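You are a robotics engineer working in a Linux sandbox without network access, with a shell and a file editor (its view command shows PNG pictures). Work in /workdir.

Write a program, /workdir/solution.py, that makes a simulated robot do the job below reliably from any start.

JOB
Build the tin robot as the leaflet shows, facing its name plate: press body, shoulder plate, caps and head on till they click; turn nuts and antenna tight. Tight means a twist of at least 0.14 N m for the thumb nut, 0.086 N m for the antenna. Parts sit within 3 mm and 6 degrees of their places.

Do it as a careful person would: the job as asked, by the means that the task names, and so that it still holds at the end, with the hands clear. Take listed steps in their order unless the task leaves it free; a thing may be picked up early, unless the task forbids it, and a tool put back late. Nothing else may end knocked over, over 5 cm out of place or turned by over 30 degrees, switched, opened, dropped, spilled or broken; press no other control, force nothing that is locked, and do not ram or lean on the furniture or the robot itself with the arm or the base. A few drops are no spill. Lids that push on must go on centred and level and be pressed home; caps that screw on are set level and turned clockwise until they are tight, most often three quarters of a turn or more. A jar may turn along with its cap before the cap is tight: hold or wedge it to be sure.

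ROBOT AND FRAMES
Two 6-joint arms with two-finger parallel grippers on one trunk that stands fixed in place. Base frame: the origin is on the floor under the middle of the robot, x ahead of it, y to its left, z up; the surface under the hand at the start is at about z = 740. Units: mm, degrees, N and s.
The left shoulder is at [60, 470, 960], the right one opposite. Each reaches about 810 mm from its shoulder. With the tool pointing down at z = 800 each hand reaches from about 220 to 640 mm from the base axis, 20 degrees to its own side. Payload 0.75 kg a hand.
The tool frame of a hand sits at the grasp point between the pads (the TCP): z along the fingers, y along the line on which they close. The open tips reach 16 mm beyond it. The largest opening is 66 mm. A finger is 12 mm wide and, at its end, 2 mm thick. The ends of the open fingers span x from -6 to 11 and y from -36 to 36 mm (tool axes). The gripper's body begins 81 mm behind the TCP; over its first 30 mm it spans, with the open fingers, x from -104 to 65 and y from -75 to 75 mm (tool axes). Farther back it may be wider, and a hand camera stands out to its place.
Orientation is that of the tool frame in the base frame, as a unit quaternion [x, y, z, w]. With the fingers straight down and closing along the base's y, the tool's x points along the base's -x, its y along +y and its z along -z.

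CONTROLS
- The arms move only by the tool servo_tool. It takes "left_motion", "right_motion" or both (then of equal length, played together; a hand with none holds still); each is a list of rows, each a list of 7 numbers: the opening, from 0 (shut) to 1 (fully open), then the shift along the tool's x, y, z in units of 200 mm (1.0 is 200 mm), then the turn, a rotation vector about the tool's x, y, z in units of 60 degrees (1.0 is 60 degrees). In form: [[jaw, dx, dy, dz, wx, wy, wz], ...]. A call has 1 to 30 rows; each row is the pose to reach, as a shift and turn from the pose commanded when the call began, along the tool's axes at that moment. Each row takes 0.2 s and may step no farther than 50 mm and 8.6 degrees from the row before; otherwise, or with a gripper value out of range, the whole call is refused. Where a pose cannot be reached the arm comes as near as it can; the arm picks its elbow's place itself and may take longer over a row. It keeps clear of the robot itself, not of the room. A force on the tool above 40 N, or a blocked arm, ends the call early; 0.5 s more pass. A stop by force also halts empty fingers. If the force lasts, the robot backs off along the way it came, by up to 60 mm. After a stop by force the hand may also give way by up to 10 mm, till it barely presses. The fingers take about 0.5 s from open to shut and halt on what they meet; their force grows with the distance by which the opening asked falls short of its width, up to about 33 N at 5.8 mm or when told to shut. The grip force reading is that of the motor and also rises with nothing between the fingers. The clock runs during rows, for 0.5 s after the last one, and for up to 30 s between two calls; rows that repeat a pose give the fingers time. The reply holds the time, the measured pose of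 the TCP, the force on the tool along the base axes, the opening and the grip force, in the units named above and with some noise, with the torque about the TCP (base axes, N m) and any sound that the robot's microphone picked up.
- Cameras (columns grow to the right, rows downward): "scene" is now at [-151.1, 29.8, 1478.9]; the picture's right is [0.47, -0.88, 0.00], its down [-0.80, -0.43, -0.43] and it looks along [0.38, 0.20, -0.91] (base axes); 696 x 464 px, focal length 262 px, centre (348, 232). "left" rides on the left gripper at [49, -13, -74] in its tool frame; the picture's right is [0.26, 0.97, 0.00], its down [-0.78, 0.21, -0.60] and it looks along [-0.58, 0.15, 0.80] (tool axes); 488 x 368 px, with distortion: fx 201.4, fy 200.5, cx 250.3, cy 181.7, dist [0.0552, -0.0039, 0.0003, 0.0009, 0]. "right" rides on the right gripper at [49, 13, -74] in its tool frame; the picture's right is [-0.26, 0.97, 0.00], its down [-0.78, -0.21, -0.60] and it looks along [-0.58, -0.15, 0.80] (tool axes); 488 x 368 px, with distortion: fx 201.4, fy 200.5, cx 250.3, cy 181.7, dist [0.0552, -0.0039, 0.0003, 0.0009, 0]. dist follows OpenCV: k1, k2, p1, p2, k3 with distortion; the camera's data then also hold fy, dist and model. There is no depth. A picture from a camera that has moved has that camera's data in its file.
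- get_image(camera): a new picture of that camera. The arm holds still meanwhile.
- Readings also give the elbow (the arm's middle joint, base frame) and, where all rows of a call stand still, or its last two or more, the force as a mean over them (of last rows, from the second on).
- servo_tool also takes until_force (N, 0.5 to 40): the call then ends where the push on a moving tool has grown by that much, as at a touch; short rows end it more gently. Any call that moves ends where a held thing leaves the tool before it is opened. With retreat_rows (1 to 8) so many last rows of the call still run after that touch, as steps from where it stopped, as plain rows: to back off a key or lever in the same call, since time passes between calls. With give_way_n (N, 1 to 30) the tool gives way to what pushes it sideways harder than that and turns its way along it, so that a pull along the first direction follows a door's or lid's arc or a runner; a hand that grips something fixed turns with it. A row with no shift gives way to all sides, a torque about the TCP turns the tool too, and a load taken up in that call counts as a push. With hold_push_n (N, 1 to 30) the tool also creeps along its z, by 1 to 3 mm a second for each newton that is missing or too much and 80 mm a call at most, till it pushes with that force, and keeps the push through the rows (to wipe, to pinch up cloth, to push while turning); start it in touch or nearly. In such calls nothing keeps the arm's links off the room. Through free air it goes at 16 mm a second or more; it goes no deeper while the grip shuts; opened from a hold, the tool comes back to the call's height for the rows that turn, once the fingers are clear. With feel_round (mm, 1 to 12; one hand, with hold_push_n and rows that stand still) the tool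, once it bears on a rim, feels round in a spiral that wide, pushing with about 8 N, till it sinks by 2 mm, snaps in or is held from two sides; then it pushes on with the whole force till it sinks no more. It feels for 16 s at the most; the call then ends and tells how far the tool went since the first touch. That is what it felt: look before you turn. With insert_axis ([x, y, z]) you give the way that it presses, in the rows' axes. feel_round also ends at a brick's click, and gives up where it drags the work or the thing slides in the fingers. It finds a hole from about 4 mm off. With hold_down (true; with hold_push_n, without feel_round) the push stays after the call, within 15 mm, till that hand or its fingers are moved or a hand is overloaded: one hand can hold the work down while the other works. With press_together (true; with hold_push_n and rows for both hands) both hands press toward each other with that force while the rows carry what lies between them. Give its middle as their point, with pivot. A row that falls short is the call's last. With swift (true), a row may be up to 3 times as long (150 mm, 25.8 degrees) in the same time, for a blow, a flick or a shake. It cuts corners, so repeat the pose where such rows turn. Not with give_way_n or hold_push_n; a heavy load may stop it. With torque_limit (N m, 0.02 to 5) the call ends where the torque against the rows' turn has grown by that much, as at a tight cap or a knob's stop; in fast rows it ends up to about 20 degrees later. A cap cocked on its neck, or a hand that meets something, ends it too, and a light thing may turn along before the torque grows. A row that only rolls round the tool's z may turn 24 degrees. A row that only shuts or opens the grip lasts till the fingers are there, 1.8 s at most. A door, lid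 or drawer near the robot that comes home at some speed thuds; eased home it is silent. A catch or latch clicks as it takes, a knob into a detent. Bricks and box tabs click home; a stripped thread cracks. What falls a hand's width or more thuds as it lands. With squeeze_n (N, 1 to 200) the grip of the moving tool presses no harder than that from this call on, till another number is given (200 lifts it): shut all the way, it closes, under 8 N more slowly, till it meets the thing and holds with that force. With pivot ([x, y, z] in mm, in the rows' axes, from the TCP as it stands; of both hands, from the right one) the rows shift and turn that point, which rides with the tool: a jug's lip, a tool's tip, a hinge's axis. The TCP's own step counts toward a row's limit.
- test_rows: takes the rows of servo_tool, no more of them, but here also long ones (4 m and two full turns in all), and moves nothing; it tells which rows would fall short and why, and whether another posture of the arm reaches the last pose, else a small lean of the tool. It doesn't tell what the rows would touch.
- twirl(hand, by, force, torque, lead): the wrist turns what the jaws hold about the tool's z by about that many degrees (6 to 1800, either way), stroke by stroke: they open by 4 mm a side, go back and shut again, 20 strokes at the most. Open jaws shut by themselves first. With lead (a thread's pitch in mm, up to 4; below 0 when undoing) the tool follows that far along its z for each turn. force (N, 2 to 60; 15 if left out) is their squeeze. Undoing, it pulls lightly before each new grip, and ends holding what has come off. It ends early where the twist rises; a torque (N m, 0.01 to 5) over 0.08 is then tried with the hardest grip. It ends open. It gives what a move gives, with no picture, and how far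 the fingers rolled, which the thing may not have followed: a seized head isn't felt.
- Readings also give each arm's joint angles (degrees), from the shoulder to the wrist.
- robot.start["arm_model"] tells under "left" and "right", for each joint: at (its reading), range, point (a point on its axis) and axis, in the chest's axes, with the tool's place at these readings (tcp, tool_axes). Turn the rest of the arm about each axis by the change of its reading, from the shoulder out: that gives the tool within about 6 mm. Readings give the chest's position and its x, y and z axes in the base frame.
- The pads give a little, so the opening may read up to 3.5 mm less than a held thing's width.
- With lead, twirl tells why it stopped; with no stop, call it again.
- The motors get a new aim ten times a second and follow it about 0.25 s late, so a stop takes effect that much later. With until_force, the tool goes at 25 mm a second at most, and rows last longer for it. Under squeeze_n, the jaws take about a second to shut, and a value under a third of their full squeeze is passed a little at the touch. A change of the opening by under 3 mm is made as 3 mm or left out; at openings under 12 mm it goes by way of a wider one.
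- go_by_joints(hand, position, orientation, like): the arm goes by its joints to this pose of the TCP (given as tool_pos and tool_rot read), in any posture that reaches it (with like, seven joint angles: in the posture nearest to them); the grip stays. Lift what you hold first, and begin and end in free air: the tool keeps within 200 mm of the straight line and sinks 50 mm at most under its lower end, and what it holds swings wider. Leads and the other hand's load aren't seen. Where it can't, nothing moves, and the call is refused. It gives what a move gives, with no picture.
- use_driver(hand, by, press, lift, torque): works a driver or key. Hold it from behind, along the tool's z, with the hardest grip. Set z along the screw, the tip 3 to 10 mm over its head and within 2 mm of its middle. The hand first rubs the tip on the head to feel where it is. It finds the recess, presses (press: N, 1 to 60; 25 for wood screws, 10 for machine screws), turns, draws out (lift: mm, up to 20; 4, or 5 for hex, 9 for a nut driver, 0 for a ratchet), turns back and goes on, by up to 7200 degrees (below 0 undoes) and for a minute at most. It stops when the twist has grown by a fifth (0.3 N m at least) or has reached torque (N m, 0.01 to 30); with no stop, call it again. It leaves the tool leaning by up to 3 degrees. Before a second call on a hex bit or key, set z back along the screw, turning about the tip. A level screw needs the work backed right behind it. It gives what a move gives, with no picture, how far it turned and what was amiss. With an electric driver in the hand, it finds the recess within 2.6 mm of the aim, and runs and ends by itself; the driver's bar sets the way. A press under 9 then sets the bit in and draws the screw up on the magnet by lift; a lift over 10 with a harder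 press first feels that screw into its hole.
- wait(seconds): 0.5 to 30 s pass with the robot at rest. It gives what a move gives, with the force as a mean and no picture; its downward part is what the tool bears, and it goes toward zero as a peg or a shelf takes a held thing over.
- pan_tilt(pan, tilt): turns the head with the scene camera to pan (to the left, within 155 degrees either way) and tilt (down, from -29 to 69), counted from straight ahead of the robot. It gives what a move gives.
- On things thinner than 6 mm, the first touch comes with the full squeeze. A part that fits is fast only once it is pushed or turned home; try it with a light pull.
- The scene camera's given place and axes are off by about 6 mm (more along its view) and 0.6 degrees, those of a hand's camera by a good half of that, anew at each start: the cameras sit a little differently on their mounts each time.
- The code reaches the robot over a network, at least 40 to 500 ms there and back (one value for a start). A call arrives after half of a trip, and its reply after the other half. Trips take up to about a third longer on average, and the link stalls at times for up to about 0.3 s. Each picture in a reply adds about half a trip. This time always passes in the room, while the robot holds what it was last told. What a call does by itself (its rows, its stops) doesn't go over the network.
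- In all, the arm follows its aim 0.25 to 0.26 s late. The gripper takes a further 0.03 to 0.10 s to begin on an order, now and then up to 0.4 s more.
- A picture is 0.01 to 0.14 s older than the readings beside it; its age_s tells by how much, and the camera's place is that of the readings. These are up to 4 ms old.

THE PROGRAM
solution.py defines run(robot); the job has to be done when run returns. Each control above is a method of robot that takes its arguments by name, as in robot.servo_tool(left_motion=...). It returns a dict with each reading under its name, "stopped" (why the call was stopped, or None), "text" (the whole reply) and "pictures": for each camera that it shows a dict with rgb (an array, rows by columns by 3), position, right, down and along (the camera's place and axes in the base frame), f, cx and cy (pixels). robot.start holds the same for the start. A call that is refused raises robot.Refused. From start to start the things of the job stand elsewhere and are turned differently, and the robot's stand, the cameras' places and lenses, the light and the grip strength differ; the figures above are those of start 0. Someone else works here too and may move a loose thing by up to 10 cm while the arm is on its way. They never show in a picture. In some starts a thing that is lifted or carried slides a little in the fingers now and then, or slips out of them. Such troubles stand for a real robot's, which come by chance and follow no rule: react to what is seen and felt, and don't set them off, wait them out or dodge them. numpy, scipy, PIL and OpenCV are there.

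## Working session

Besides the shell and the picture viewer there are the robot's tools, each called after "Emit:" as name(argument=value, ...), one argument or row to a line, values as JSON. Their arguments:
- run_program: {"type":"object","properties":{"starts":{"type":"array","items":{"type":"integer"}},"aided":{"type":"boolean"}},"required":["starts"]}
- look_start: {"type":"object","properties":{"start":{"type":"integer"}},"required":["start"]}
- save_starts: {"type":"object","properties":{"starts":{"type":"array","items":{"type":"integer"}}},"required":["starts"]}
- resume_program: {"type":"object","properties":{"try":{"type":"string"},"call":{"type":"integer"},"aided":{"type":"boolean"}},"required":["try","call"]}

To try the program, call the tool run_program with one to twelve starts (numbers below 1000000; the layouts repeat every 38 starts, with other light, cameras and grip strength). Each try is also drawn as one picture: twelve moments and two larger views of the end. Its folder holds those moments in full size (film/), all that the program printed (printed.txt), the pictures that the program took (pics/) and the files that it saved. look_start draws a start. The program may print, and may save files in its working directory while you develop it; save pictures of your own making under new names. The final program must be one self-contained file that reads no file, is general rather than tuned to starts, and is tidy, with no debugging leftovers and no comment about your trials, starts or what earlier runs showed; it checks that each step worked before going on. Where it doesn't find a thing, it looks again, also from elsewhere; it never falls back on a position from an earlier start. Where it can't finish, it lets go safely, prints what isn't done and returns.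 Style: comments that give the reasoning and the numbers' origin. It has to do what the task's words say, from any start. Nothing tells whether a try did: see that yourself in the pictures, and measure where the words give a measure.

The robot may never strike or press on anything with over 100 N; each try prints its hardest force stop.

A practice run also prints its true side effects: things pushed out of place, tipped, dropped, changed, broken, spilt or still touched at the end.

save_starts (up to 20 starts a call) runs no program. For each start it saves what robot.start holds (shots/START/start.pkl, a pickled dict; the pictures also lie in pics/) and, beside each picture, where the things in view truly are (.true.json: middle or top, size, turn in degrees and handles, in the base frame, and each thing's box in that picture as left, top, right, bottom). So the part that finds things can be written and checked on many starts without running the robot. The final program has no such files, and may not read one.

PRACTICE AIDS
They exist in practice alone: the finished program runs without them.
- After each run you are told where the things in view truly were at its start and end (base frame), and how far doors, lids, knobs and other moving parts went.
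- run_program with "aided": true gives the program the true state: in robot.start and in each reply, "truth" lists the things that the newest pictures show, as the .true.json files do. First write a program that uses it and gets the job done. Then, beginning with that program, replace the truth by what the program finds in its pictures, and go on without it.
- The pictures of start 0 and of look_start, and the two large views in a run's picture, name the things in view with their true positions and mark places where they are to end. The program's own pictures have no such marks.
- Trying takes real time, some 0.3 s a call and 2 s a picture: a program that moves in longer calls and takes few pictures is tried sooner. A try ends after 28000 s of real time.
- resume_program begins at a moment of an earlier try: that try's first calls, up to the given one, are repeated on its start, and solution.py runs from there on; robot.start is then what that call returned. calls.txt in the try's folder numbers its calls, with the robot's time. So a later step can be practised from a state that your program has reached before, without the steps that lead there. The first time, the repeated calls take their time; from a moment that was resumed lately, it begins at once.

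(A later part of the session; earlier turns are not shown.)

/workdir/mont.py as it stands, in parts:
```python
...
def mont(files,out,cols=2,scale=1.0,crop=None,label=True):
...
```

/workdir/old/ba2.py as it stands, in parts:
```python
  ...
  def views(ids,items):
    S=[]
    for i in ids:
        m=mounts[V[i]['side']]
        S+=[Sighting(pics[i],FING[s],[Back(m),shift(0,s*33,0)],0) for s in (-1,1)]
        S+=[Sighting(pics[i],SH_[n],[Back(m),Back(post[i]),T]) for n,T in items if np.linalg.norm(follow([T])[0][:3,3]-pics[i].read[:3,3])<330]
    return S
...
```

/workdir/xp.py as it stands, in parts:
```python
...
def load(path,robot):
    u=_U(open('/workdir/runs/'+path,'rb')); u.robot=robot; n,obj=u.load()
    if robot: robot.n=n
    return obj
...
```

```bash
cd /workdir && cat src/d_kin.py src/e_arm.py src/f_scene.py
```

```text
# ---------------------------------------------------------------------------
# The arm's geometry, and how its true pose differs from its readings.
# ---------------------------------------------------------------------------

class Linkage:
    """Forward and inverse kinematics of one arm, with the lengths taken from robot.start['arm_model']."""

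    def __init__(self, start, side):
        model = start['arm_model'][side]
        joints = [0, 1, 3, 4, 5, 6]     # The third entry is a joint that this arm doesn't have.
        points, at = np.array(model['point'])[joints], np.array(model['at'])[joints]
        self.limits = np.array(model['range'], float)[joints]
        self.sign = np.sign(model['axis'][0][2])
        self.shoulder = points[1] + [0, 0, round(start['chest position'][2], -1)]
        self.upper, self.fore, self.hand = np.linalg.norm(
            [points[2] - points[1], points[4] - points[2], model['tcp'] - points[4]], axis=1)
        upper = points[2] - points[1]
        self.kink = math.degrees(math.atan2(upper[:2] @ turn(Z, self.sign * at[0])[:2, 0], upper[2])) - at[1]

    def frames(self, q):
        """The tool's pose, and the axes of the six joints with a point on each."""
        waist = turn(Z, self.sign * q[0])
        elbow = self.shoulder + (waist @ turn(Y, q[1] + self.kink))[:3, 2] * self.upper
        forearm = waist @ turn(Y, q[1] + q[2] - 90) @ turn(X, self.sign * q[3])
        wrist = elbow + forearm[:3, 0] * self.fore
        axes = forearm @ turn(Y, q[4] + 90) @ turn(Z, self.sign * q[5])
        return (pose(wrist + axes[:3, 2] * self.hand, axes),
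                np.array([self.sign * Z, waist[:3, 1], waist[:3, 1], self.sign * forearm[:3, 0], forearm[:3, 1],
                          self.sign * axes[:3, 2]]),
                np.array([self.shoulder, self.shoulder, elbow, wrist, wrist, wrist]))

    def tool(self, q):
        return self.frames(q)[0]

    def slopes(self, q):
        """The tool's pose, and its step along its own axes for one degree of each joint."""
        T, axes, points = self.frames(q)
        R = T[:3, :3]
        return T, np.r_[R.T @ np.cross(axes, T[:3, 3] - points).T * RAD, R.T @ axes.T]

    def sag_and_drag(self, q):
        """How far each joint settles from its command under the arm's weight, and how far friction makes it trail.

        Both are in degrees, and grow with the levers of the elbow, the wrist and the tool about the joint."""
        T, axes, points = self.frames(q)
        masses = np.array([points[2], points[3], T[:3, 3]])
        levers = np.cross(masses[None] - points[:, None], axes[:, None])[..., 2] / 300
        load, elbow_load = levers[1] @ [0.3, 0.5, 0.5], levers[2] @ [0, 0.5, 0.5]
        return (np.array([0, 0.69 * load - 0.1, 0.5 * elbow_load, 1.1 * levers[3, 2], 0.5 * levers[4, 2] + 0.08, 0]),
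                np.array([0.25, 0.23 + 0.3 * abs(load), 0.53, 0.2, 0.2, 0.3]))

    def solve(self, T):
        """The joint angles that reach the pose with the elbow up: one set for each way that the wrist can bend."""
        wrist = T[:3, 3] - T[:3, 2] * self.hand - self.shoulder
        span = np.linalg.norm(wrist)
        if not 60 < span < self.upper + self.fore - 1:
            return []
        lift = math.acos((self.upper ** 2 + span ** 2 - self.fore ** 2) / (2 * self.upper * span)) / RAD
        bend = math.acos((self.upper ** 2 + self.fore ** 2 - span ** 2) / (2 * self.upper * self.fore)) / RAD
        waist = heading(wrist)
        shoulder, elbow = angle_between(wrist, Z) - lift - self.kink, 180 - bend + self.kink
        M = (turn(Z, waist) @ turn(Y, shoulder + elbow - 90))[:3, :3].T @ T[:3, :3]
        pitch = angle_between(M[:, 2], X)
        first, last = heading([-M[2, 2], M[1, 2]]), heading([M[0, 0] * -1, M[0, 1]])
        found = []
        for flip in (0, 180):
            found.append(wrap(np.array([self.sign * waist, shoulder, elbow, self.sign * (first + flip),
                                        -pitch if flip else pitch, self.sign * (last + flip)])))
        return sorted(found, key=lambda q: abs(q[3]))


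class TrueTool:
    """The true pose of a tool, as a guess of 24 numbers: what the six joints' readings lack, how the arm's
    foot and the hand are off, and a small rest that holds only near the present posture."""

    SPREAD = [1, 1, 1, 3, 3, 3] + [8, 8, 8, 0.5, 0.5, 0.5] + [1, 1, 1, 0.4, 0.4, 0.4] + [0.6, 0.6, 0.6, 0.2, 0.2, 0.2]

    def __init__(self, linkage):
        self.linkage = linkage
        self.value = np.zeros(24)
        self.q = self.known = None

    def move(self, step):
        self.value = self.value + step

    def away_from(self, value):
        return self.value - value

    def at(self, q):
        """The true pose of the tool at these readings, and how it steps with the 24 numbers."""
        T, by_joint = self.linkage.slopes(q + self.value[:6])
        foot = shift(*self.linkage.shoulder)
        T = foot @ from_step(self.value[6:12]) @ inv(foot) @ T @ from_step(self.value[12:18] + self.value[18:])
        return T, np.c_[by_joint, adjoint(inv(T) @ foot), np.eye(6), np.eye(6)]

    def link(self):
        if self.known is None or self.known[0] is not self.value or self.known[1] is not self.q:
            self.known = self.value, self.q, self.at(self.q)
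        return self.known[2]

    def readings(self, T, margin=0.0):
        """The joint readings at which the true tool has this pose."""
        foot = shift(*self.linkage.shoulder)
        T = foot @ inv(from_step(self.value[6:12])) @ inv(foot) @ T @ inv(from_step(self.value[12:18] + self.value[18:]))
        found = [q - self.value[:6] for q in self.linkage.solve(T)]
        low, high = self.linkage.limits.T
        return [q for q in found if (q > low + margin).all() and (q < high - margin).all()]


# ---------------------------------------------------------------------------
# Moving an arm. Targets are true poses of the tool; the commands lead them by
# the joints' sag and friction.
# ---------------------------------------------------------------------------

class Trouble(Exception):
    """A step did not go as meant; the message says what was seen or felt."""


def floats(values):
    return np.asarray(values, float).tolist()


class Arm:
    ROW_SHIFT, ROW_TURN = 49.0, 8.4     # Just under what servo_tool allows a row.

    def __init__(self, robot, side, belief):
        self.robot, self.side, self.belief = robot, side, belief
        self.linkage = Linkage(robot.start, side)
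        self.tool = belief.add(TrueTool(self.linkage), TrueTool.SPREAD)
        self.take(robot.start)
        picture = Picture(robot.start['pictures'][side])
        self.mount = belief.add(Guess(inv(self.linkage.tool(self.q)) @ picture.read), [2.5, 2.5, 3.5, 0.3, 0.3, 0.3])
        self.jaw, self.held = 1.0, None
        self.guess_aim()

    @property
    def q(self):
        return self.tool.q

    @property
    def T(self):
        return self.tool.link()[0]

    def take(self, reply):
        """Takes over the readings of a reply."""
        own = {key[len(self.side) + 1:]: value for key, value in reply.items() if key.startswith(self.side + '_')}
        q = np.array([own['joint angles'][k] for k in (0, 1, 3, 4, 5, 6)], float)
        # The joints are read to 0.1 degree, nearly 1 mm at the hand; the tool's pose tells them ten times finer.
        T, slopes = self.linkage.slopes(q)
        gap = to_step(inv(T) @ pose(own['tool_pos'], Rotation.from_quat(own['tool_rot']).as_matrix()))
        q = q + np.linalg.solve(slopes.T @ slopes + np.eye(6), slopes.T @ gap)
        if self.tool.q is not None:
            keep = np.r_[np.ones(18), np.full(6, math.exp(-np.abs(q - self.tool.q).sum() / 150 - 0.002))]
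            self.tool.value = self.tool.value * keep
            self.belief.loosen(self.tool, TrueTool.SPREAD * np.sqrt(1 - keep ** 2), keep)
        self.tool.q = q
        self.opening, self.grip_force = own['opening'], own['gripper_force']
        self.force = np.array(own.get('mean force', own['contact_force']), float)
        self.stopped, self.text = reply['stopped'], reply['text']

    def call(self, control, **arguments):
        reply = getattr(self.robot, control)(**arguments)
        self.take(reply)
        self.other.take(reply)

    def guess_aim(self):
        """After a call that set its own course, the command is taken to be where the arm would rest."""
        self.aim = self.q - self.linkage.sag_and_drag(self.q)[0]
        self.lean = np.zeros(6)

    def reach(self, T, near=None, margin=1.0):
        """The readings for a true pose, in the posture nearest to `near`."""
        found = self.tool.readings(T, margin)
        if not found:
            raise Trouble('a pose is out of reach of the %s arm' % self.side)
        return min(found, key=lambda q: np.abs(q - (self.q if near is None else near)).sum())

    def swing(self, q):
        """Goes to these readings by the joints. This also makes the command known again."""
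        sag, drag = self.linkage.sag_and_drag(q)
        lean = np.clip((q - self.q) / 3, -1, 1)
        aim = q - sag + lean * drag
        T = self.linkage.tool(aim)
        self.call('go_by_joints', hand=self.side, position=floats(T[:3, 3]), like=floats(np.insert(aim, 2, 0)),
                  orientation=floats(Rotation.from_matrix(T[:3, :3]).as_quat()))
        self.aim, self.lean = aim, lean

    def play(self, aims, jaws=None, **options):
        """Sends one row for each set of joint commands."""
        jaws = np.broadcast_to(self.jaw if jaws is None else jaws, len(aims))
        start = inv(self.linkage.tool(self.aim))
        rows = [floats(np.r_[jaw, to_step(start @ self.linkage.tool(aim)) / np.repeat([200, 60], 3)])
                for jaw, aim in zip(jaws, aims)]
        self.call('servo_tool', **{self.side + '_motion': rows}, **options)
        self.aim, self.jaw = aims[-1], jaws[-1]

    def lead(self, path, dead=0.03):
        """The commands that draw the joints along a path of readings."""
        sag, drag = self.linkage.sag_and_drag(self.q)
        bias = np.clip(self.aim + sag - self.lean * drag - self.q, -0.6, 0.6)
        aims, last = [], self.q
        for q in path:
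            moving = np.abs(q - last) > dead
            self.lean = np.where(moving, np.sign(q - last), self.lean)
            last = np.where(moving, q, last)
            sag, drag = self.linkage.sag_and_drag(last)
            aims.append(last - sag + self.lean * drag + bias)
        return aims

    def line(self, targets, step):
        """Readings along straight lines through true poses, `step` mm apart."""
        path, here = [self.q], self.T
        for T in targets:
            span = to_step(inv(here) @ T)
            n = math.ceil(max(np.linalg.norm(span[:3]) / step, np.linalg.norm(span[3:]) / min(6, 1 + step / 3), 1))
            for k in range(1, n + 1):
                path.append(self.reach(blend(here, T, k / n), path[-1]))
            here = T
        return path[1:]

    def glide(self, *targets, step=25.0, jaw=None, rest=0, **options):
        aims = self.lead(self.line(targets, step))
        aims += aims[-1:] * rest
        for k in range(0, len(aims), 30):
            self.play(aims[k:k + 30], jaw, **options)
            if self.stopped:
                break

    def grip(self, jaw, **options):
        self.play([self.aim], jaw, **options)


# ---------------------------------------------------------------------------
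# What the program knows of the table: its parts and both arms.
# ---------------------------------------------------------------------------

def downward(point, yaw=0.0, pitch=0.0):
    """A tool pointing down with its camera behind it as it faces `yaw`; `pitch` swings the fingers ahead."""
    return shift(*point) @ turn(Z, yaw) @ turn(Y, 180 - pitch)


class Part:
    def __init__(self, kind):
        self.kind, self.shape = kind, SHAPES[kind]
        self.guess, self.chain = None, []

    @property
    def T(self):
        return follow(self.chain)[0]

    @property
    def centre(self):
        return apply(self.T, self.shape.centre)


class Scene:
    def __init__(self, robot):
        self.robot, self.belief, self.parts = robot, Belief(), []
        self.left, self.right = self.arms = [Arm(robot, side, self.belief) for side in ('left', 'right')]
        self.left.other, self.right.other = self.right, self.left
        self.tints = {}
        for arm in self.arms:
            picture = Picture(robot.start['pictures'][arm.side])
            self.belief.fit(self.fingers(picture, arm, arm, 1.0), (14, 8, 4, 2))

    def put(self, part, before, T, spread, after=()):
        """Gives the part a new guess T, between two pieces of a chain."""
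        self.belief.drop(part.guess)
        part.guess = self.belief.add(Guess(T), spread)
        part.chain = [*before, part.guess, *after]
        if part not in self.parts:
            self.parts.append(part)

    def picture(self, arm):
        picture = Picture(self.robot.get_image(camera=arm.side)['pictures'][arm.side], self.tints.get(arm.side))
        self.tints[arm.side] = picture.table_tint
        return picture

    def fingers(self, picture, viewer, arm, weight=0.0):
        chain = [Back(viewer.mount)] + ([] if arm is viewer else [Back(viewer.tool), arm.tool])
        return [Sighting(picture, FINGERS[s], chain + [shift(0, s * arm.opening / 2, 0)], weight) for s in BOTH]

    def sightings(self, picture, viewer, wanted):
        """The wanted parts as the viewer's camera should see them, followed by all that may hide them."""
        eye = [Back(viewer.mount), Back(viewer.tool)]
        found = [Sighting(picture, p.shape, eye + p.chain) for p in wanted]
        for part in self.parts:
            if part not in wanted and any(np.linalg.norm(part.centre - w.centre) < part.shape.radius + w.shape.radius + 60
                                          for w in wanted):
                found.append(Sighting(picture, part.shape, eye + part.chain, 0.0))
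        for arm in self.arms:
            found += self.fingers(picture, viewer, arm)
        return found
```

```bash
cd /workdir && cat dev.py xp.py solution.py topview.py mont.py
```

```text
import glob as _g, pickle, sys, os, time, json
for _f in sorted(_g.glob('/workdir/src/*.py')): exec(compile(open(_f).read(),_f,'exec'))
from mont import mont
np.set_printoptions(linewidth=200,suppress=True,precision=2)
def overlay(sightings,scale=3,crop=True,pad=12,size=None,flip=True):
    pic=sightings[0].picture
    im=cv2.resize(np.clip(pic.rgb[:,:,::-1],0,255).astype(np.uint8),None,fx=scale,fy=scale,interpolation=cv2.INTER_CUBIC)
    act=lay_out(sightings,2.0); pts=[]
    for s in act:
        s.find_edges(3); s.pull(.9)
        for uv,sh in zip(s.uv,s.shares):
            p=(uv+.5)*scale-.5; pts.append(p)
            cv2.circle(im,(int(p[0]*16),int(p[1]*16)),12,(0,255,0) if sh>.4 else (255,0,255),-1,cv2.LINE_AA,4)
    if crop and pts:
        pts=np.array(pts); lo=pts.min(0); hi=pts.max(0); c=(lo+hi)/2; h=int(max(hi-lo)/2+pad*scale)
        im=cv2.getRectSubPix(im,(2*h,2*h),(round(c[0])-.5,round(c[1])-.5))
    if size: im=cv2.resize(im,(size,int(size*im.shape[0]/im.shape[1])),interpolation=cv2.INTER_AREA if im.shape[1]>size else cv2.INTER_CUBIC)
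    return cv2.rotate(im,cv2.ROTATE_180) if flip else im
NAME={'robot stand':'stand','robot foot':'foot','robot leg':'leg','hip plate':'hip','spring motor':'motor','chest panel':'panel','winding key':'key','robot arm':'arm','neck ring':'ring','crown disc':'crown','thumb nut':'nut','robot body':'body','shoulder plate':'shoulder','robot head':'head','shoulder cap':'cap','antenna':'antenna'}
def truth_pose(t):
    n=NAME[t['name']]; T=shift(*t['centre'])@turn(Z,t['yaw'])@turn(X,t['tilt'])@shift(*-SHAPES[n].centre)
    if n not in('panel','key') and t['foot_top_z'][0]<742:
        T[2,3]+=740-(apply(T,SHAPES[n].vertices)[:,2].min() if t['tilt']>45 else T[2,3])
    return n,T
# helpers for experiments
from dev import *
class Rec:
    "wraps the robot: counts calls and logs"
    def __init__(s,robot,n0=0): s.r=robot; s.start=robot.start; s.Refused=robot.Refused; s.n=n0; s.truth=robot.start.get('truth'); s.log=open('log.txt','a'); s.last=robot.start
    def __getattr__(s,k):
        f=getattr(s.r,k)
        def call(**kw):
            r=f(**kw); s.n+=1; s.last=r
            if r.get('truth'): s.truth=r['truth']
            t=r['text']; s.log.write('#%d %s %s\n%s\n'%(s.n,k,{a:(b if 'motion' not in a else len(b)) for a,b in kw.items()},t if k!='get_image' else '')); s.log.flush()
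            return r
        return call
import pickle as _p
class _P(_p.Pickler):
    def persistent_id(s,o):
        if isinstance(o,Rec): return 'robot'
        for k,v in SHAPES.items():
            if o is v: return 'shape:'+k
class _U(_p.Unpickler):
    def persistent_load(s,i): return s.robot if i=='robot' else SHAPES[i[6:]]
def save(obj,robot,tag=''):
    _P(open('ck_%d.pkl'%robot.n,'wb')).dump((robot.n,obj)); print('checkpoint',robot.n,tag)
def load(path,robot):
    u=_U(open('/workdir/runs/'+path,'rb')); u.robot=robot; n,obj=u.load()
    if robot: robot.n=n
    return obj
def aim_at(arm,target,R,dist,uv=(0,-.3)):
    m=arm.mount.value; return pose(np.asarray(target)-R[:3,:3]@apply(m,unit([*uv,1])*dist),R)
def look(sc,arm,parts,reaches=(8,4,2),search=0,tag='',fingers=0):
    pic=sc.picture(arm); S=sc.sightings(pic,arm,parts); extra=''
    if search:
        sh,merit=best_shift(S,search,2); s=S[0]; c=apply(s.T,s.shape.centre); r=pic.rays(pic.project(c)+sh)[0]*np.linalg.norm(c)
        ch=s.chain+[shift(*s.shape.centre)]; T=follow(ch)[0]; T2=pose(r,T); sv=sc.belief.save()
        sc.belief.pin(ch,T2,[2,2,2,99,99,99]); sc.belief.cov=sv[2]; extra='shift %s %.2f'%(sh,merit)
    m=sc.belief.fit(S,reaches)
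    print(sc.robot.n,'look',arm.side,tag,' '.join('%s %.2f/%d'%(p.kind,s.support,s.seen) for p,s in zip(parts,S)),'moved %.1f'%m,extra)
    cv2.imwrite('ov_%03d.png'%sc.robot.n,overlay(S,2,False,flip=False))
    return S
def table_part(sc,kind,near):
    c=[truth_pose(t) for t in sc.robot.truth if NAME.get(t['name'])==kind]; T=min((T for n,T in c),key=lambda T:np.linalg.norm(T[:2,3]-near))
    p=Part(kind); c=apply(T,p.shape.centre); G=shift(c[0],c[1],740)@turn(Z,heading(T[:3,0])); sc.put(p,[],G,[3,3,.2,.1,.1,3],[inv(G)@T]); return p
def err(arm,T): return np.r_[arm.T[:3,3]-T[:3,3],T[:3,:3]@to_step(inv(T)@arm.T)[3:]]
def settle(arm,T,tol=.5,n=4,quiet=False):
    for k in range(n):
        e=err(arm,T)
        if not quiet: print('   err',e,arm.reach(T)-arm.q)
        if np.linalg.norm(e[:2])<tol and abs(e[2])<2*tol: return
        arm.play(arm.lead([arm.reach(T)],dead=np.array([.04,.04,.06,.15,.15,.3])))
    if not quiet: print('   err',err(arm,T))
def pick(sc,arm,p,T,up=35,jaw=1.0):
    "T: function of the part's pose giving the tool's pose"
    c=p.centre; G=T(p)
    arm.swing(arm.reach(aim_at(arm,c,G,190,(0,-.2)))); look(sc,arm,[p],(8,4,2),search=30)
    arm.glide(T(p)@shift(0,0,-up),jaw=jaw); look(sc,arm,[p],(6,3,2))
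    arm.glide(T(p),step=15); settle(arm,T(p),1.0,3,True); print('  grasp err',err(arm,T(p)))
    arm.grip(0); print('  closed',arm.opening,arm.grip_force,arm.force)
    H=inv(arm.T)@p.T; sc.put(p,[arm.tool],H,[1.5,1.5,1.5,2,2,2]); arm.held=p
    arm.glide(shift(0,0,40)@arm.T); look(sc,arm,[p],(6,3,2)); print('  in hand moved',to_step(inv(H)@p.guess.value))
def side_view(arm,target,yaw,dist=190,pitch=45,uv=(0,-.35)):
    return aim_at(arm,target,downward(target,yaw,pitch),dist,uv)
def gap(p,G):
    e=to_step(inv(G)@p.T); return np.r_[G[:3,:3]@e[:3],G[:3,:3]@e[3:]]
def upright(T,axis):
    "T turned so that its z is along the axis"
    v=np.cross(T[:3,2],axis); return pose(T[:3,3],turn(v,angle_between(T[:3,2],axis))@T) if np.linalg.norm(v)>1e-6 else T
def refresh(sc):
    r=sc.robot.wait(seconds=.5)
    for a in sc.arms: a.take(r); a.guess_aim(); a.jaw=1.0 if a.opening>64 else 0.0; a.held=None
def remove(sc,p): sc.belief.drop(p.guess); sc.parts.remove(p)
import sys; sys.path.insert(0,'/workdir')
from xp import *
def run(robot):
    robot=Rec(robot); sc,st,leg=load('011_start4/ck_92.pkl',robot); L,R=sc.arms; L.other,R.other=R,L
    rng=np.random.default_rng(2)
    def goal(z,dx=0,dy=0): return upright(pose(apply(st.T,[-22,6,100+z])+[dx,dy,0],leg.T),Z)
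    def tool(z,dx=0,dy=0): return goal(z,dx,dy)@inv(leg.guess.value)
    R.swing(R.reach(side_view(R,st.centre+[0,0,50],70,225,45,(0,-.2)))); L.swing(L.reach(tool(8)))
    look(sc,L,[leg,st]); look(sc,R,[leg,st])
    D=[]; bias=np.zeros(6); drag2=np.array([.36,.85,.5,.17,.1,.26])
    for k in range(50):
        dx,dy=rng.normal(0,.8,2)
        qs=[L.reach(tool(z,dx,dy)) for z in (5,5,3.5,2,.5,-1,-2.5,-4.5)]
        sag=L.linkage.sag_and_drag(qs[-1])[0]+[0,.15,.1,0,0,0]
        d=np.sign(qs[-1]-qs[0]); d[[0,3,5]]=[1,1,1]; d[4]=0
        aims=[q-sag+d*drag2-bias for q in qs]
        aims[0]=aims[1]=qs[0]-sag-d*(drag2+[.3,0,0,.3,0,0])
        L.play(aims); g=gap(leg,goal(0)); D.append((dx,dy,g,L.q-qs[-1],L.force))
        open('out.txt','a').write('%.1f %.1f %s %s %s %s\n'%(dx,dy,g[:5],L.q-qs[-1],L.force,'IN' if g[2]<-2.2 else ''))
        if k%12==11: look(sc,L,[leg,st]); look(sc,R,[leg,st]); print(leg.guess.value[:3,3],gap(leg,goal(0))-g)
    pickle.dump(D,open('id.pkl','wb'))
from dev import *
def top(pic,T=None,res=4,z=740):
    T=pic.read if T is None else T
    xs=np.arange(1000,0,-res); ys=np.arange(900,-900,-res); P=np.stack([*np.meshgrid(xs,ys,indexing='ij'),np.full((len(xs),len(ys)),z)],-1)
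    C=apply(inv(T),P); uv=pic.project(C); im=sample(pic.rgb,uv); im[~pic.inside(uv,0)|(C[...,2]<1)]=0
    return np.clip(im[:,:,::-1],0,255).astype(np.uint8).copy()
if __name__=='__main__':
  ims=[]
  for s in range(0,30):
    st=pickle.load(open(f'shots/{s}/start.pkl','rb')); im=top(Picture(st['pictures']['scene']),res=4)
    for x in (300,700): cv2.line(im,(0,(1000-x)//4),(450,(1000-x)//4),(0,255,255),1)
    cv2.circle(im,((900-470)//4,940//4),500//4,(255,0,255),1); cv2.putText(im,str(s),(5,20),0,.7,(0,0,255),2); ims.append(im)
  mont(ims,'v/a.png',5,.88)
import sys,cv2,numpy as np
def mont(files,out,cols=2,scale=1.0,crop=None,label=True):
    ims=[]
    for f in files:
        im=cv2.imread(f) if isinstance(f,str) else f
        if crop: im=im[crop[1]:crop[3],crop[0]:crop[2]]
        im=cv2.resize(im,None,fx=scale,fy=scale,interpolation=cv2.INTER_CUBIC if scale>=1 else cv2.INTER_AREA)
        if label and isinstance(f,str): cv2.putText(im,'/'.join(f.split('/')[-3:]).replace('pics/',''),(2,12),0,0.45,(0,255,255),1)
        ims.append(im)
    h=max(i.shape[0] for i in ims); w=max(i.shape[1] for i in ims)
    rows=(len(ims)+cols-1)//cols
    M=np.zeros((rows*h,cols*w,3),np.uint8)
    for k,i in enumerate(ims):
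        M[k//cols*h:k//cols*h+i.shape[0],k%cols*w:k%cols*w+i.shape[1]]=i
    cv2.imwrite(out,M)
if __name__=='__main__':
    mont(sys.argv[4:],sys.argv[1],int(sys.argv[2]),float(sys.argv[3]))
```

View /workdir/start0/pics/000_scene.png

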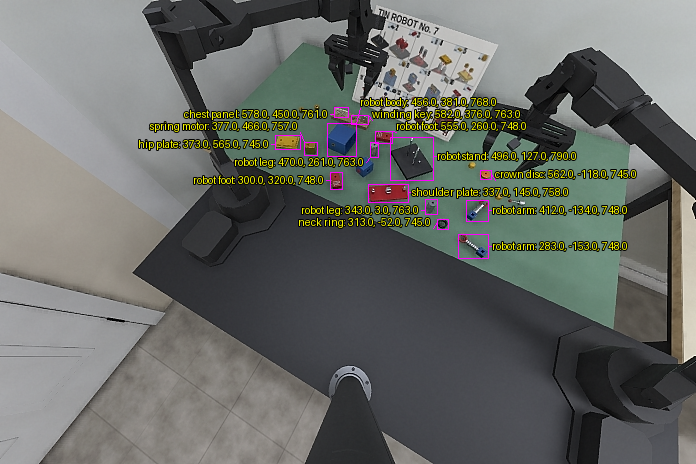

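```bash
cd /workdir && ls -la v runs pics start0/pics | head -150; ls runs/006_start4 runs/006_start4/pics | head -80
```

```text
pics:
total 8
drwxr-xr-x  2 agent agent 4096 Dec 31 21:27 .
drwxr-xr-x 10 agent agent 4096 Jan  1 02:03 ..

runs:
total 64
drwxr-xr-x 16 agent agent 4096 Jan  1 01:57 .
drwxr-xr-x 10 agent agent 4096 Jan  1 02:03 ..
drwxr-xr-x  3 agent agent 4096 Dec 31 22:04 002_start1
drwxr-xr-x  4 agent agent 4096 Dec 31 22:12 004_start4
drwxr-xr-x  4 agent agent 4096 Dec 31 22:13 005_start4
drwxr-xr-x  4 agent agent 4096 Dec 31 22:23 006_start4
drwxr-xr-x  4 agent agent 4096 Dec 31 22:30 007_start4
drwxr-xr-x  4 agent agent 4096 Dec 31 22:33 008_start4
drwxr-xr-x  4 agent agent 4096 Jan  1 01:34 009_start4
drwxr-xr-x  4 agent agent 4096 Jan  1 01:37 010_start4
drwxr-xr-x  4 agent agent 4096 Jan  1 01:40 011_start4
drwxr-xr-x  4 agent agent 4096 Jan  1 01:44 012_start4
drwxr-xr-x  4 agent agent 4096 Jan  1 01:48 013_start4
drwxr-xr-x  4 agent agent 4096 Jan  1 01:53 014_start4
drwxr-xr-x  4 agent agent 4096 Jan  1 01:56 015_start4
drwxr-xr-x  4 agent agent 4096 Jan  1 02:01 016_start4

start0/pics:
total 968
drwxr-xr-x 2 agent agent   4096 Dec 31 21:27 .
drwxr-xr-x 3 agent agent   4096 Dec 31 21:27 ..
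-rw-r--r-- 1 agent agent    272 Jan  1  1970 000_left.json
-rw-r--r-- 1 agent agent 275641 Jan  1  1970 000_left.png
-rw-r--r-- 1 agent agent    276 Jan  1  1970 000_right.json
-rw-r--r-- 1 agent agent 263814 Jan  1  1970 000_right.png
-rw-r--r-- 1 agent agent    193 Jan  1  1970 000_scene.json
-rw-r--r-- 1 agent agent 424923 Jan  1  1970 000_scene.png

v:
total 7484
drwxr-xr-x  2 agent agent    4096 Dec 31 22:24 .
drwxr-xr-x 10 agent agent    4096 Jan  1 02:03 ..
-rw-r--r--  1 agent agent 3829687 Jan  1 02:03 a.png
-rw-r--r--  1 agent agent 3823503 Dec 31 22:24 b.png
runs/006_start4:
calls.txt
film
film.png
pics
printed.txt
solution.py
views.pkl

runs/006_start4/pics:
000_left.json
000_left.png
000_right.json
000_right.png
000_scene.json
000_scene.png
006_left.json
006_left.png
011_left.json
011_left.png
016_left.json
016_left.png
021_left.json
021_left.png
025_left.json
025_left.png
030_left.json
030_left.png
036_left.json
036_left.png
040_left.json
040_left.png
045_left.json
045_left.png
050_left.json
050_left.png
055_left.json
055_left.png
060_left.json
060_left.png
065_left.json
065_left.png
070_left.json
070_left.png
075_left.json
075_left.png
080_left.json
080_left.png
085_left.json
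085_left.png
089_left.json
089_left.png
095_left.json
095_left.png
099_left.json
099_left.png
104_left.json
104_left.png
109_left.json
109_left.png
114_left.json
114_left.png
118_left.json
118_left.png
123_left.json
123_left.png
127_left.json
127_left.png
132_left.json
132_left.png
137_left.json
137_left.png
141_left.json
141_left.png
146_left.json
146_left.png
151_left.json
151_left.png
155_left.json
155_left.png
```

```bash
cd /workdir && ls runs/002_start1 runs/002_start1/pics runs/004_start4/pics runs/005_start4/pics runs/007_start4/pics runs/008_start4/pics | tr '\n' ' '; cat runs/006_start4/solution.py; cat runs/016_start4/printed.txt | tail -30
```

```text
runs/002_start1: pics  runs/002_start1/pics: 000_left.json 000_left.png 000_right.json 000_right.png 000_scene.json 000_scene.png  runs/004_start4/pics: 000_left.json 000_left.png 000_right.json 000_right.png 000_scene.json 000_scene.png 002_left.json 002_left.png  runs/005_start4/pics: 000_left.json 000_left.png 000_right.json 000_right.png 000_scene.json 000_scene.png 005_left.json 005_left.png 007_left.json 007_left.png 009_left.json 009_left.png 012_left.json 012_left.png 014_left.json 014_left.png 016_left.json 016_left.png 019_left.json 019_left.png 021_left.json 021_left.png 023_left.json 023_left.png 026_left.json 026_left.png 028_left.json 028_left.png 030_left.json 030_left.png 033_left.json 033_left.png 035_left.json 035_left.png 037_left.json 037_left.png 039_left.json 039_left.png 043_scene.json 043_scene.png  runs/007_start4/pics: 000_left.json 000_left.png 000_right.json 000_right.png 000_scene.json 000_scene.png 003_left.json 003_left.png 006_left.json 006_left.png 008_left.json 008_left.png 011_left.json 011_left.png 013_left.json 013_left.png 016_left.json 016_left.png 021_right.json 021_right.png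 023_right.json 023_right.png 026_right.json 026_right.png 028_right.json 028_right.png 031_right.json 031_right.png 033_right.json 033_right.png 042_left.json 042_left.png 045_left.json 045_left.png 049_left.json 049_left.png  runs/008_start4/pics: 000_left.json 000_left.png 000_right.json 000_right.png 000_scene.json 000_scene.png import sys; sys.path.insert(0,'/workdir')
from lib0 import *
def run(robot):
    A={'left':Arm(robot,'left'),'right':Arm(robot,'right')}
    goq(A['right'],[250,-420,1000],down(0)); goq(A['left'],[300,400,1000],down(0))
    T=[('left','body',[440,504,768],796),('left','foot',[472,274,750],790),('left','nut',[406,301,747],775),('left','motor',[315,293,757],775),('left','hip',[346,111,745],776),('left','leg',[460,176,763],800),('left','panel',[631,401,765],785),('left','key',[639,328,765],785),('left','stand',[473,48,775],840),('left','crown',[647,157,745],790),
       ('right','stand',[473,48,775],840),('right','shoulder',[335,-46,755],776),('right','ring',[418,-162,745],756),('right','arm',[423,-224,748],756),('right','head',[386,-399,760],785),('right','cap',[547,-107,748],765),('right','antenna',[600,-111,748],765)]
    out=[]; last='left'
    for side,name,c,top in T:
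        a=A[side]
        if side!=last: goq(A[last],[300,400,1000],down(0)); last=side
        h=math.degrees(math.atan2(c[1]-SH[side][1],c[0]-SH[side][0]))
        n=0
        for yaw,pitch in [(-140,0),(-60,20),(0,-15),(0,30),(60,20),(140,0),(0,10),(-30,35),(30,35),(0,40),(0,50)]:
            if n>=6: break
            R=down(h+yaw,pitch)
            for dist in range(110,300,5):
                p=aim(side,c,R,dist,(0,-0.22))
                if p[2]>top+36: break
            if not ik(side,p,R): continue
            if a.cp[2]<900: a.move(a.cp+[0,0,50]-a.cR[:,2]*20)
            if goq(a,p+[0,0,40],R) is None: continue
            a.move(p,R,hold=1)
            pic=a.pic(); n+=1
            out.append(dict(side=side,name=name,c=c,pic=pic,p=a.p,R=a.R,q=a.q,cp=a.cp,cR=a.cR))
        print(name,n)
    pickle.dump(out,open('views.pkl','wb'))
95 look left  leg 0.81/72 stand 0.71/142 moved 1.4 
96 look right  leg 0.65/32 stand 0.74/196 moved 2.2 
109 look left  leg 0.82/71 stand 0.69/149 moved 1.0 
110 look right  leg 0.69/32 stand 0.71/183 moved 1.6 
[ 0.53 -0.02 42.2 ] [-0.14  0.19  0.12 -0.06 -0.07 -0.  ]
123 look left  leg 0.82/69 stand 0.71/144 moved 1.0 
124 look right  leg 0.70/33 stand 0.73/180 moved 0.7 
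[ 0.53 -0.02 42.14] [ 0.06  0.23  0.29 -0.02 -0.09 -0.  ]
137 look left  leg 0.81/69 stand 0.71/151 moved 0.8 
138 look right  leg 0.67/30 stand 0.71/181 moved 0.6 
[ 0.51 -0.02 42.09] [-0.05  0.15  0.1  -0.03 -0.05  0.  ]
151 look left  leg 0.82/69 stand 0.71/146 moved 1.0 
152 look right  leg 0.76/35 stand 0.73/177 moved 1.3 
[ 0.49 -0.02 42.05] [ 0.05 -0.22  0.07 -0.07 -0.08 -0.  ]
```

```bash
cd /workdir && python3 -c "
from mont import mont
import glob
f=sorted(glob.glob('runs/005_start4/pics/0*_left.png'))[1:]
mont(f,'v/a.png',4,1.0)
f=sorted(glob.glob('runs/007_start4/pics/0*.png'))[3:]
mont(f,'v/b.png',4,1.0)
"
```

```text
(no output)
```

View /workdir/v/a.png

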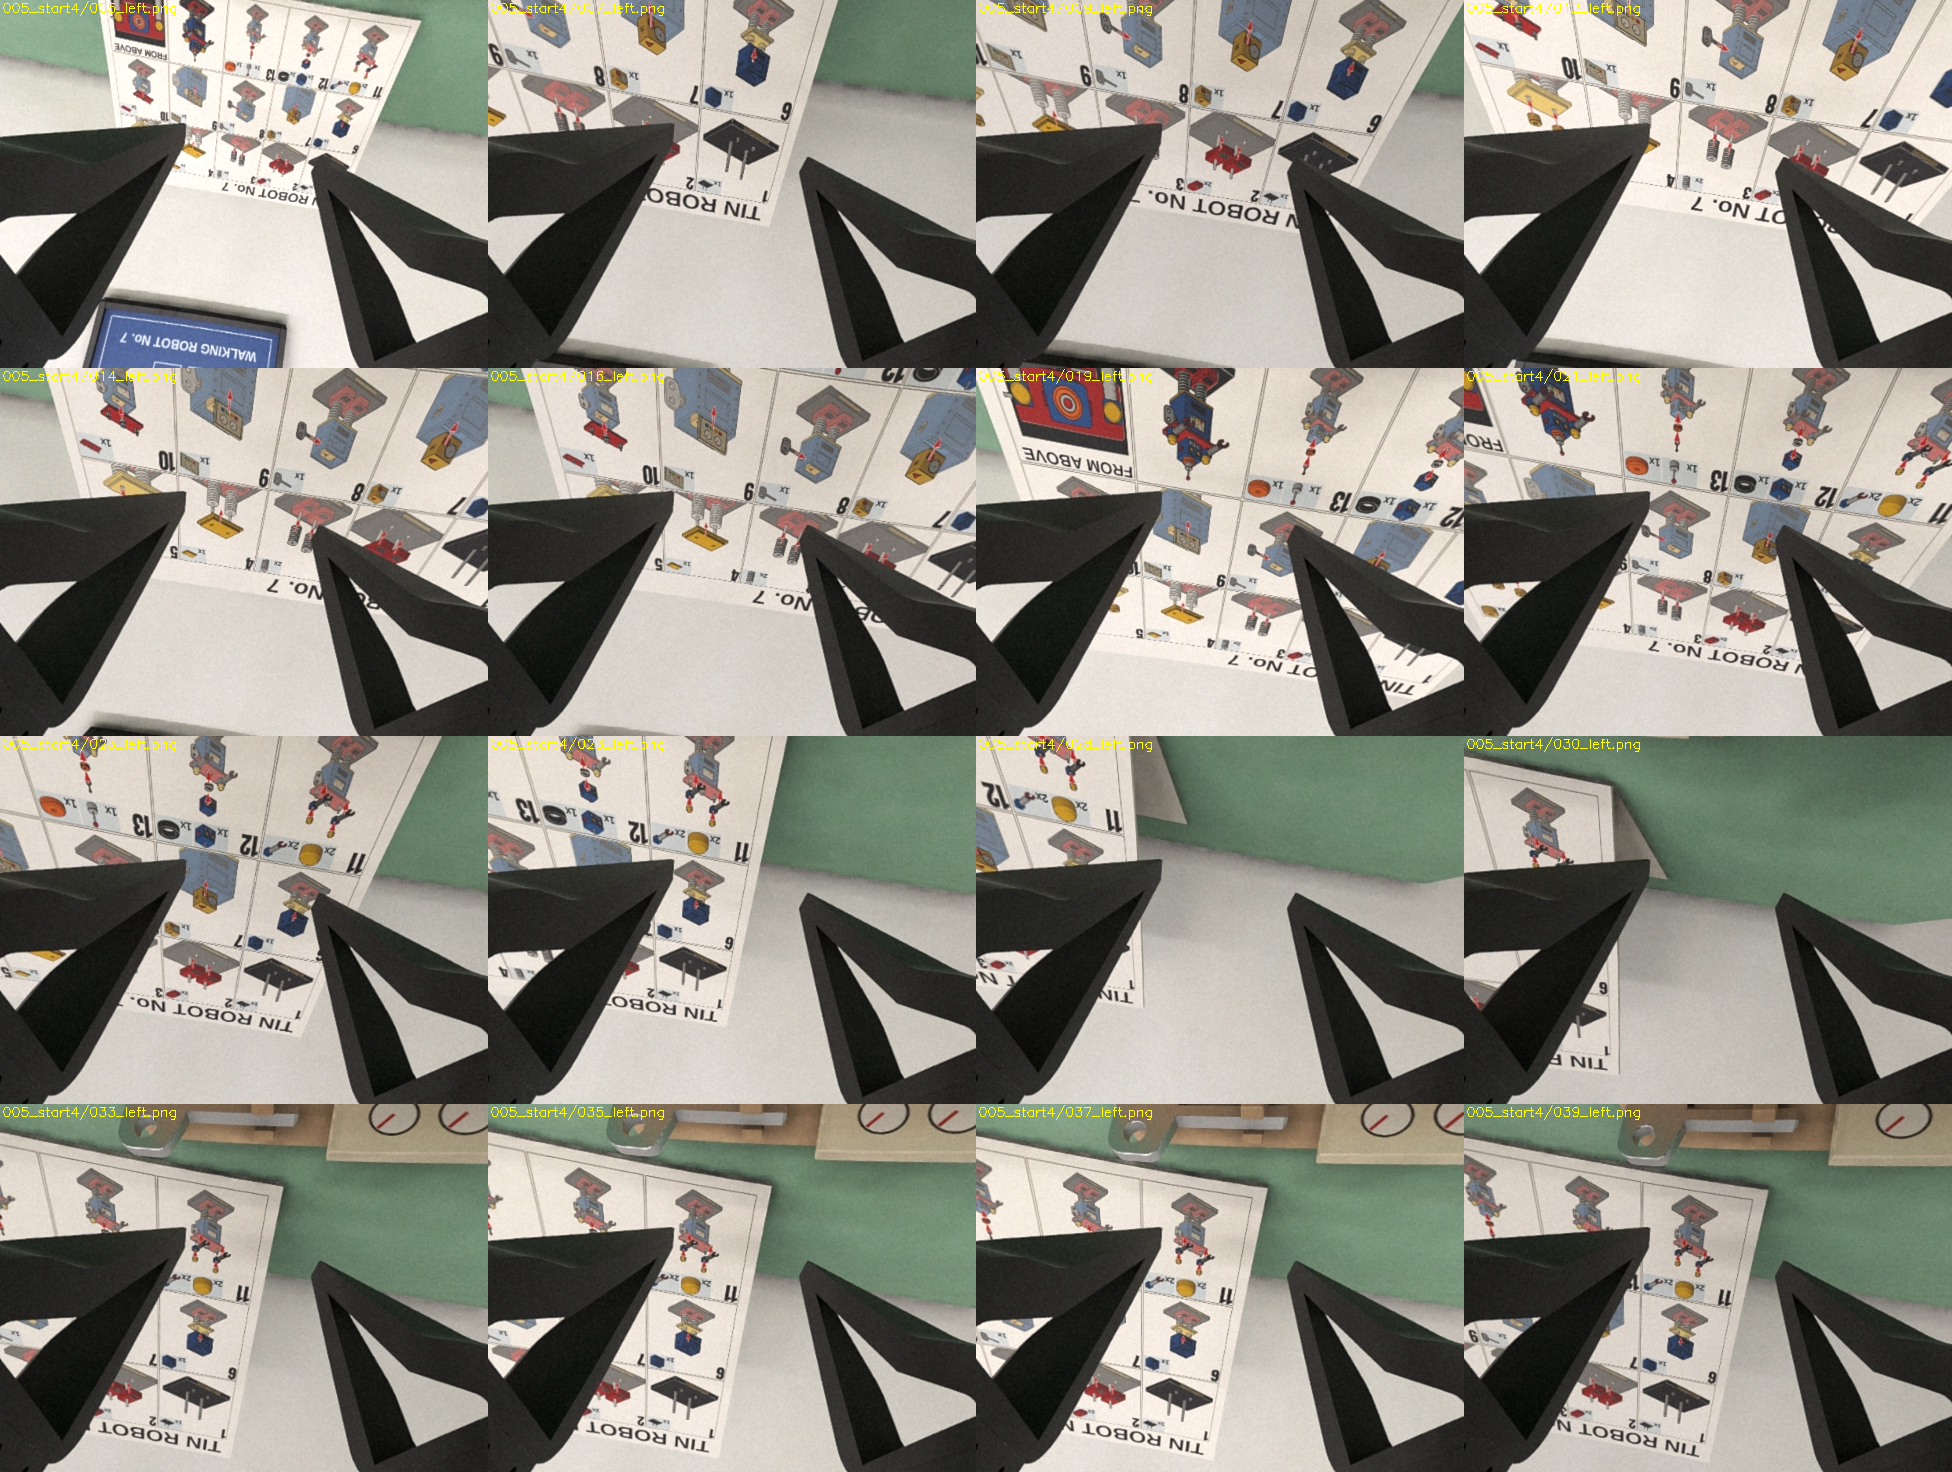

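View /workdir/v/b.png

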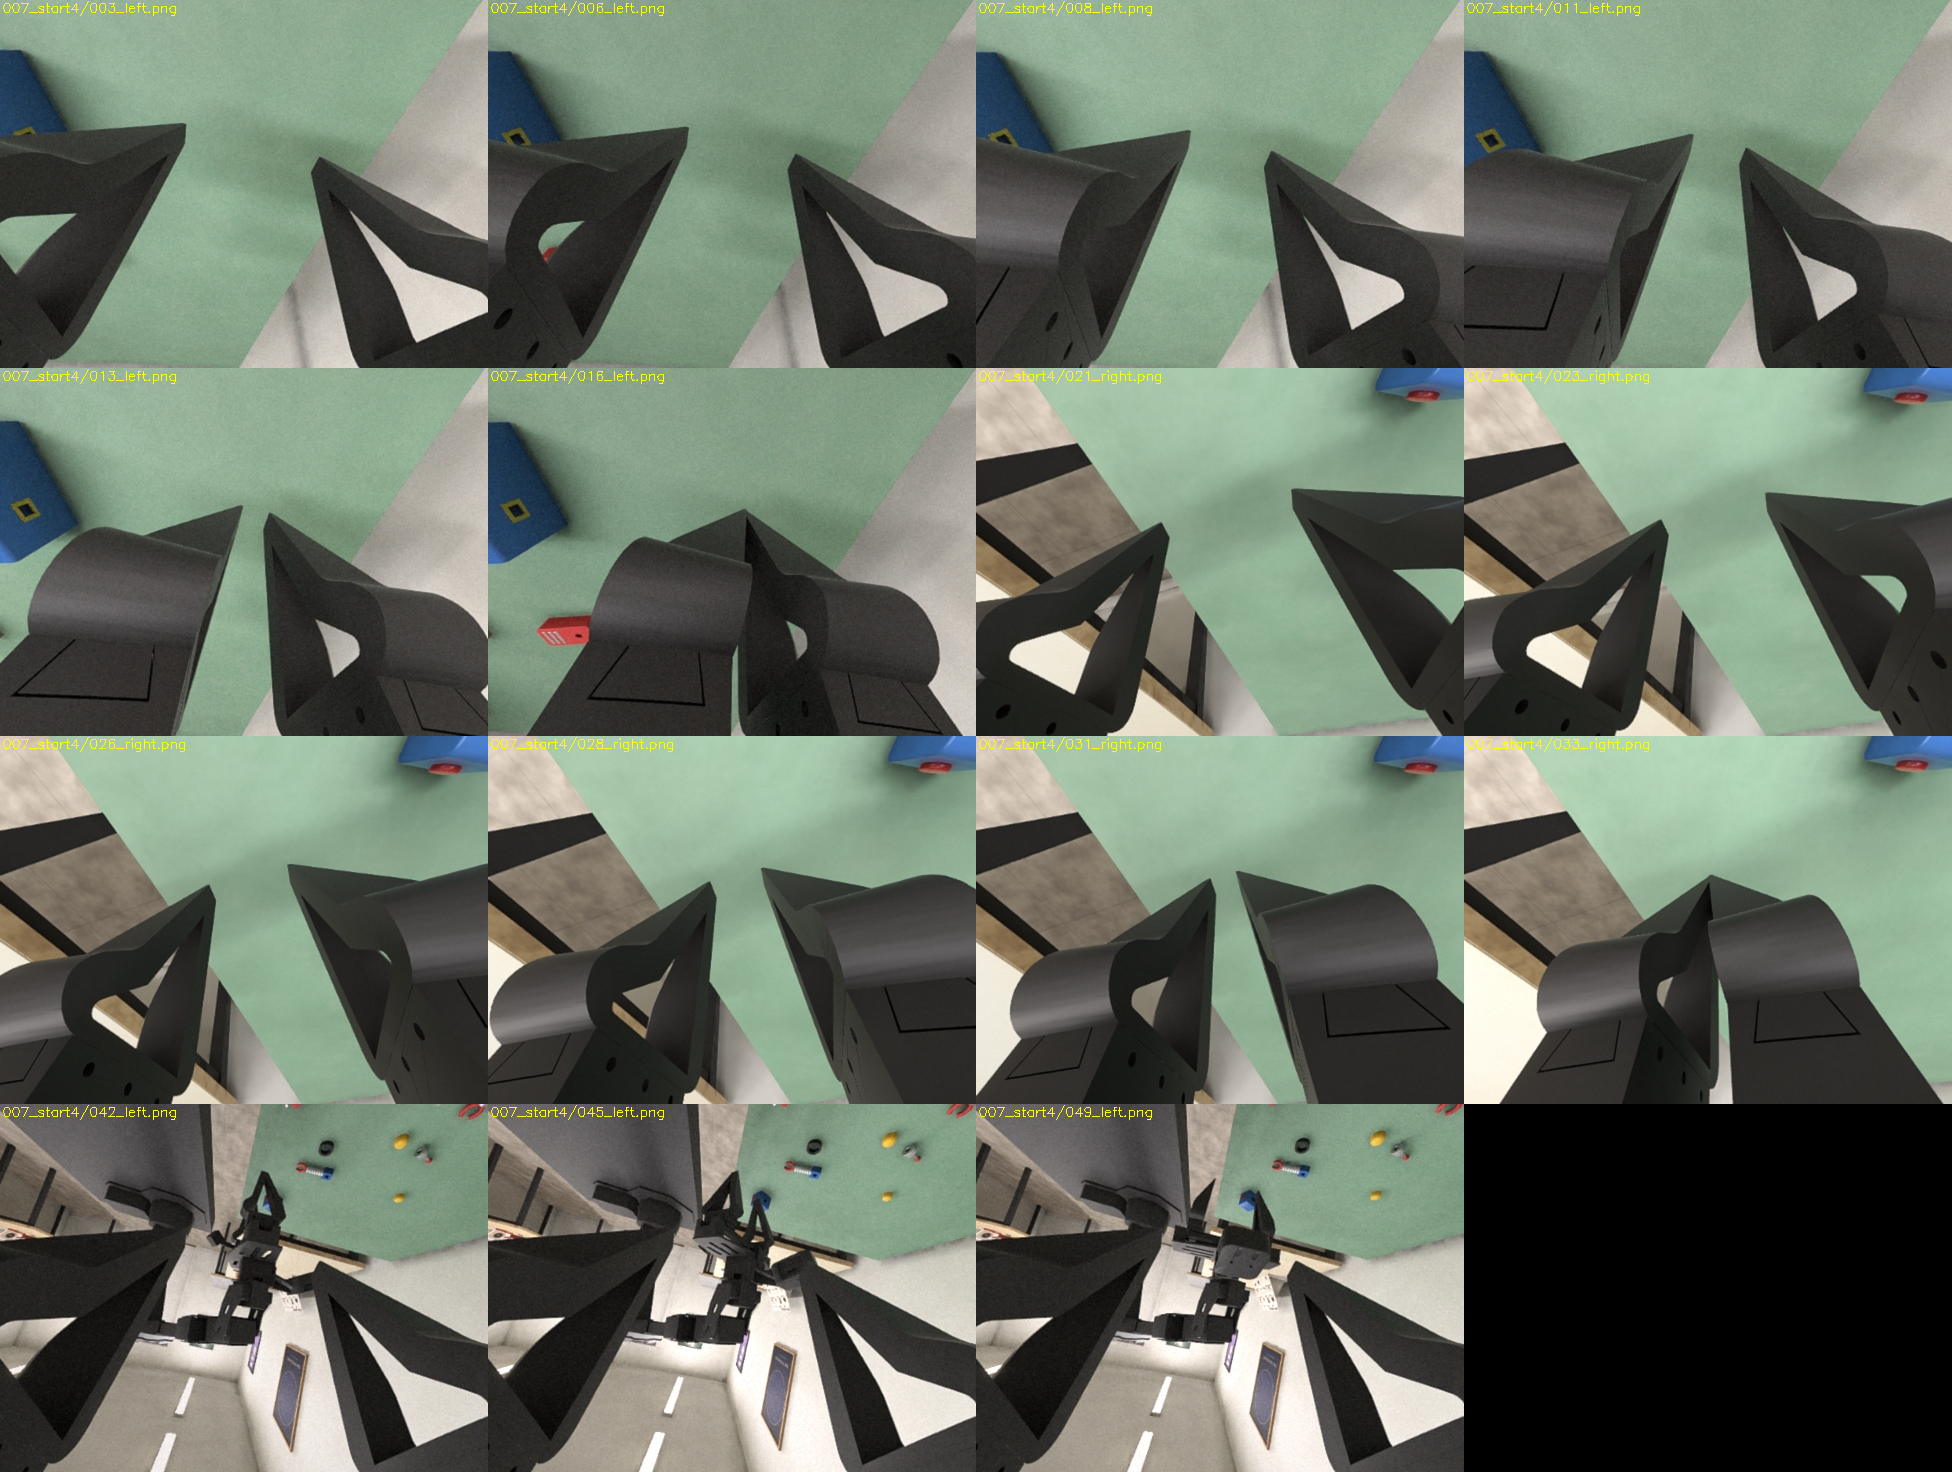

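```bash
cd /workdir && python3 -c "
from dev import *
V=pickle.load(open('runs/006_start4/views.pkl','rb'))
ims=[]; cnt={}
for v in V:
    cnt[v['name']]=cnt.get(v['name'],0)+1
    if cnt[v['name']] not in ((1,2,3,4,5,6) if v['name'] in ('body','head') else (1,3,5) if v['name'] in ('key','panel','motor','antenna') else (2,4)): continue
    im=np.asarray(v['pic']['rgb'])[:,:,::-1]
    s=240 if v['name'] in('body','stand','shoulder','key','panel','hip','head','arm') else 130
    c=cv2.getRectSubPix(im,(s,s),(250,max(s/2,135)))
    ims.append(cv2.rotate(cv2.resize(c,(240,240),interpolation=cv2.INTER_CUBIC),cv2.ROTATE_180))
mont(ims,'v/a.png',8,1.0)
"
```

```text
(no output)
```

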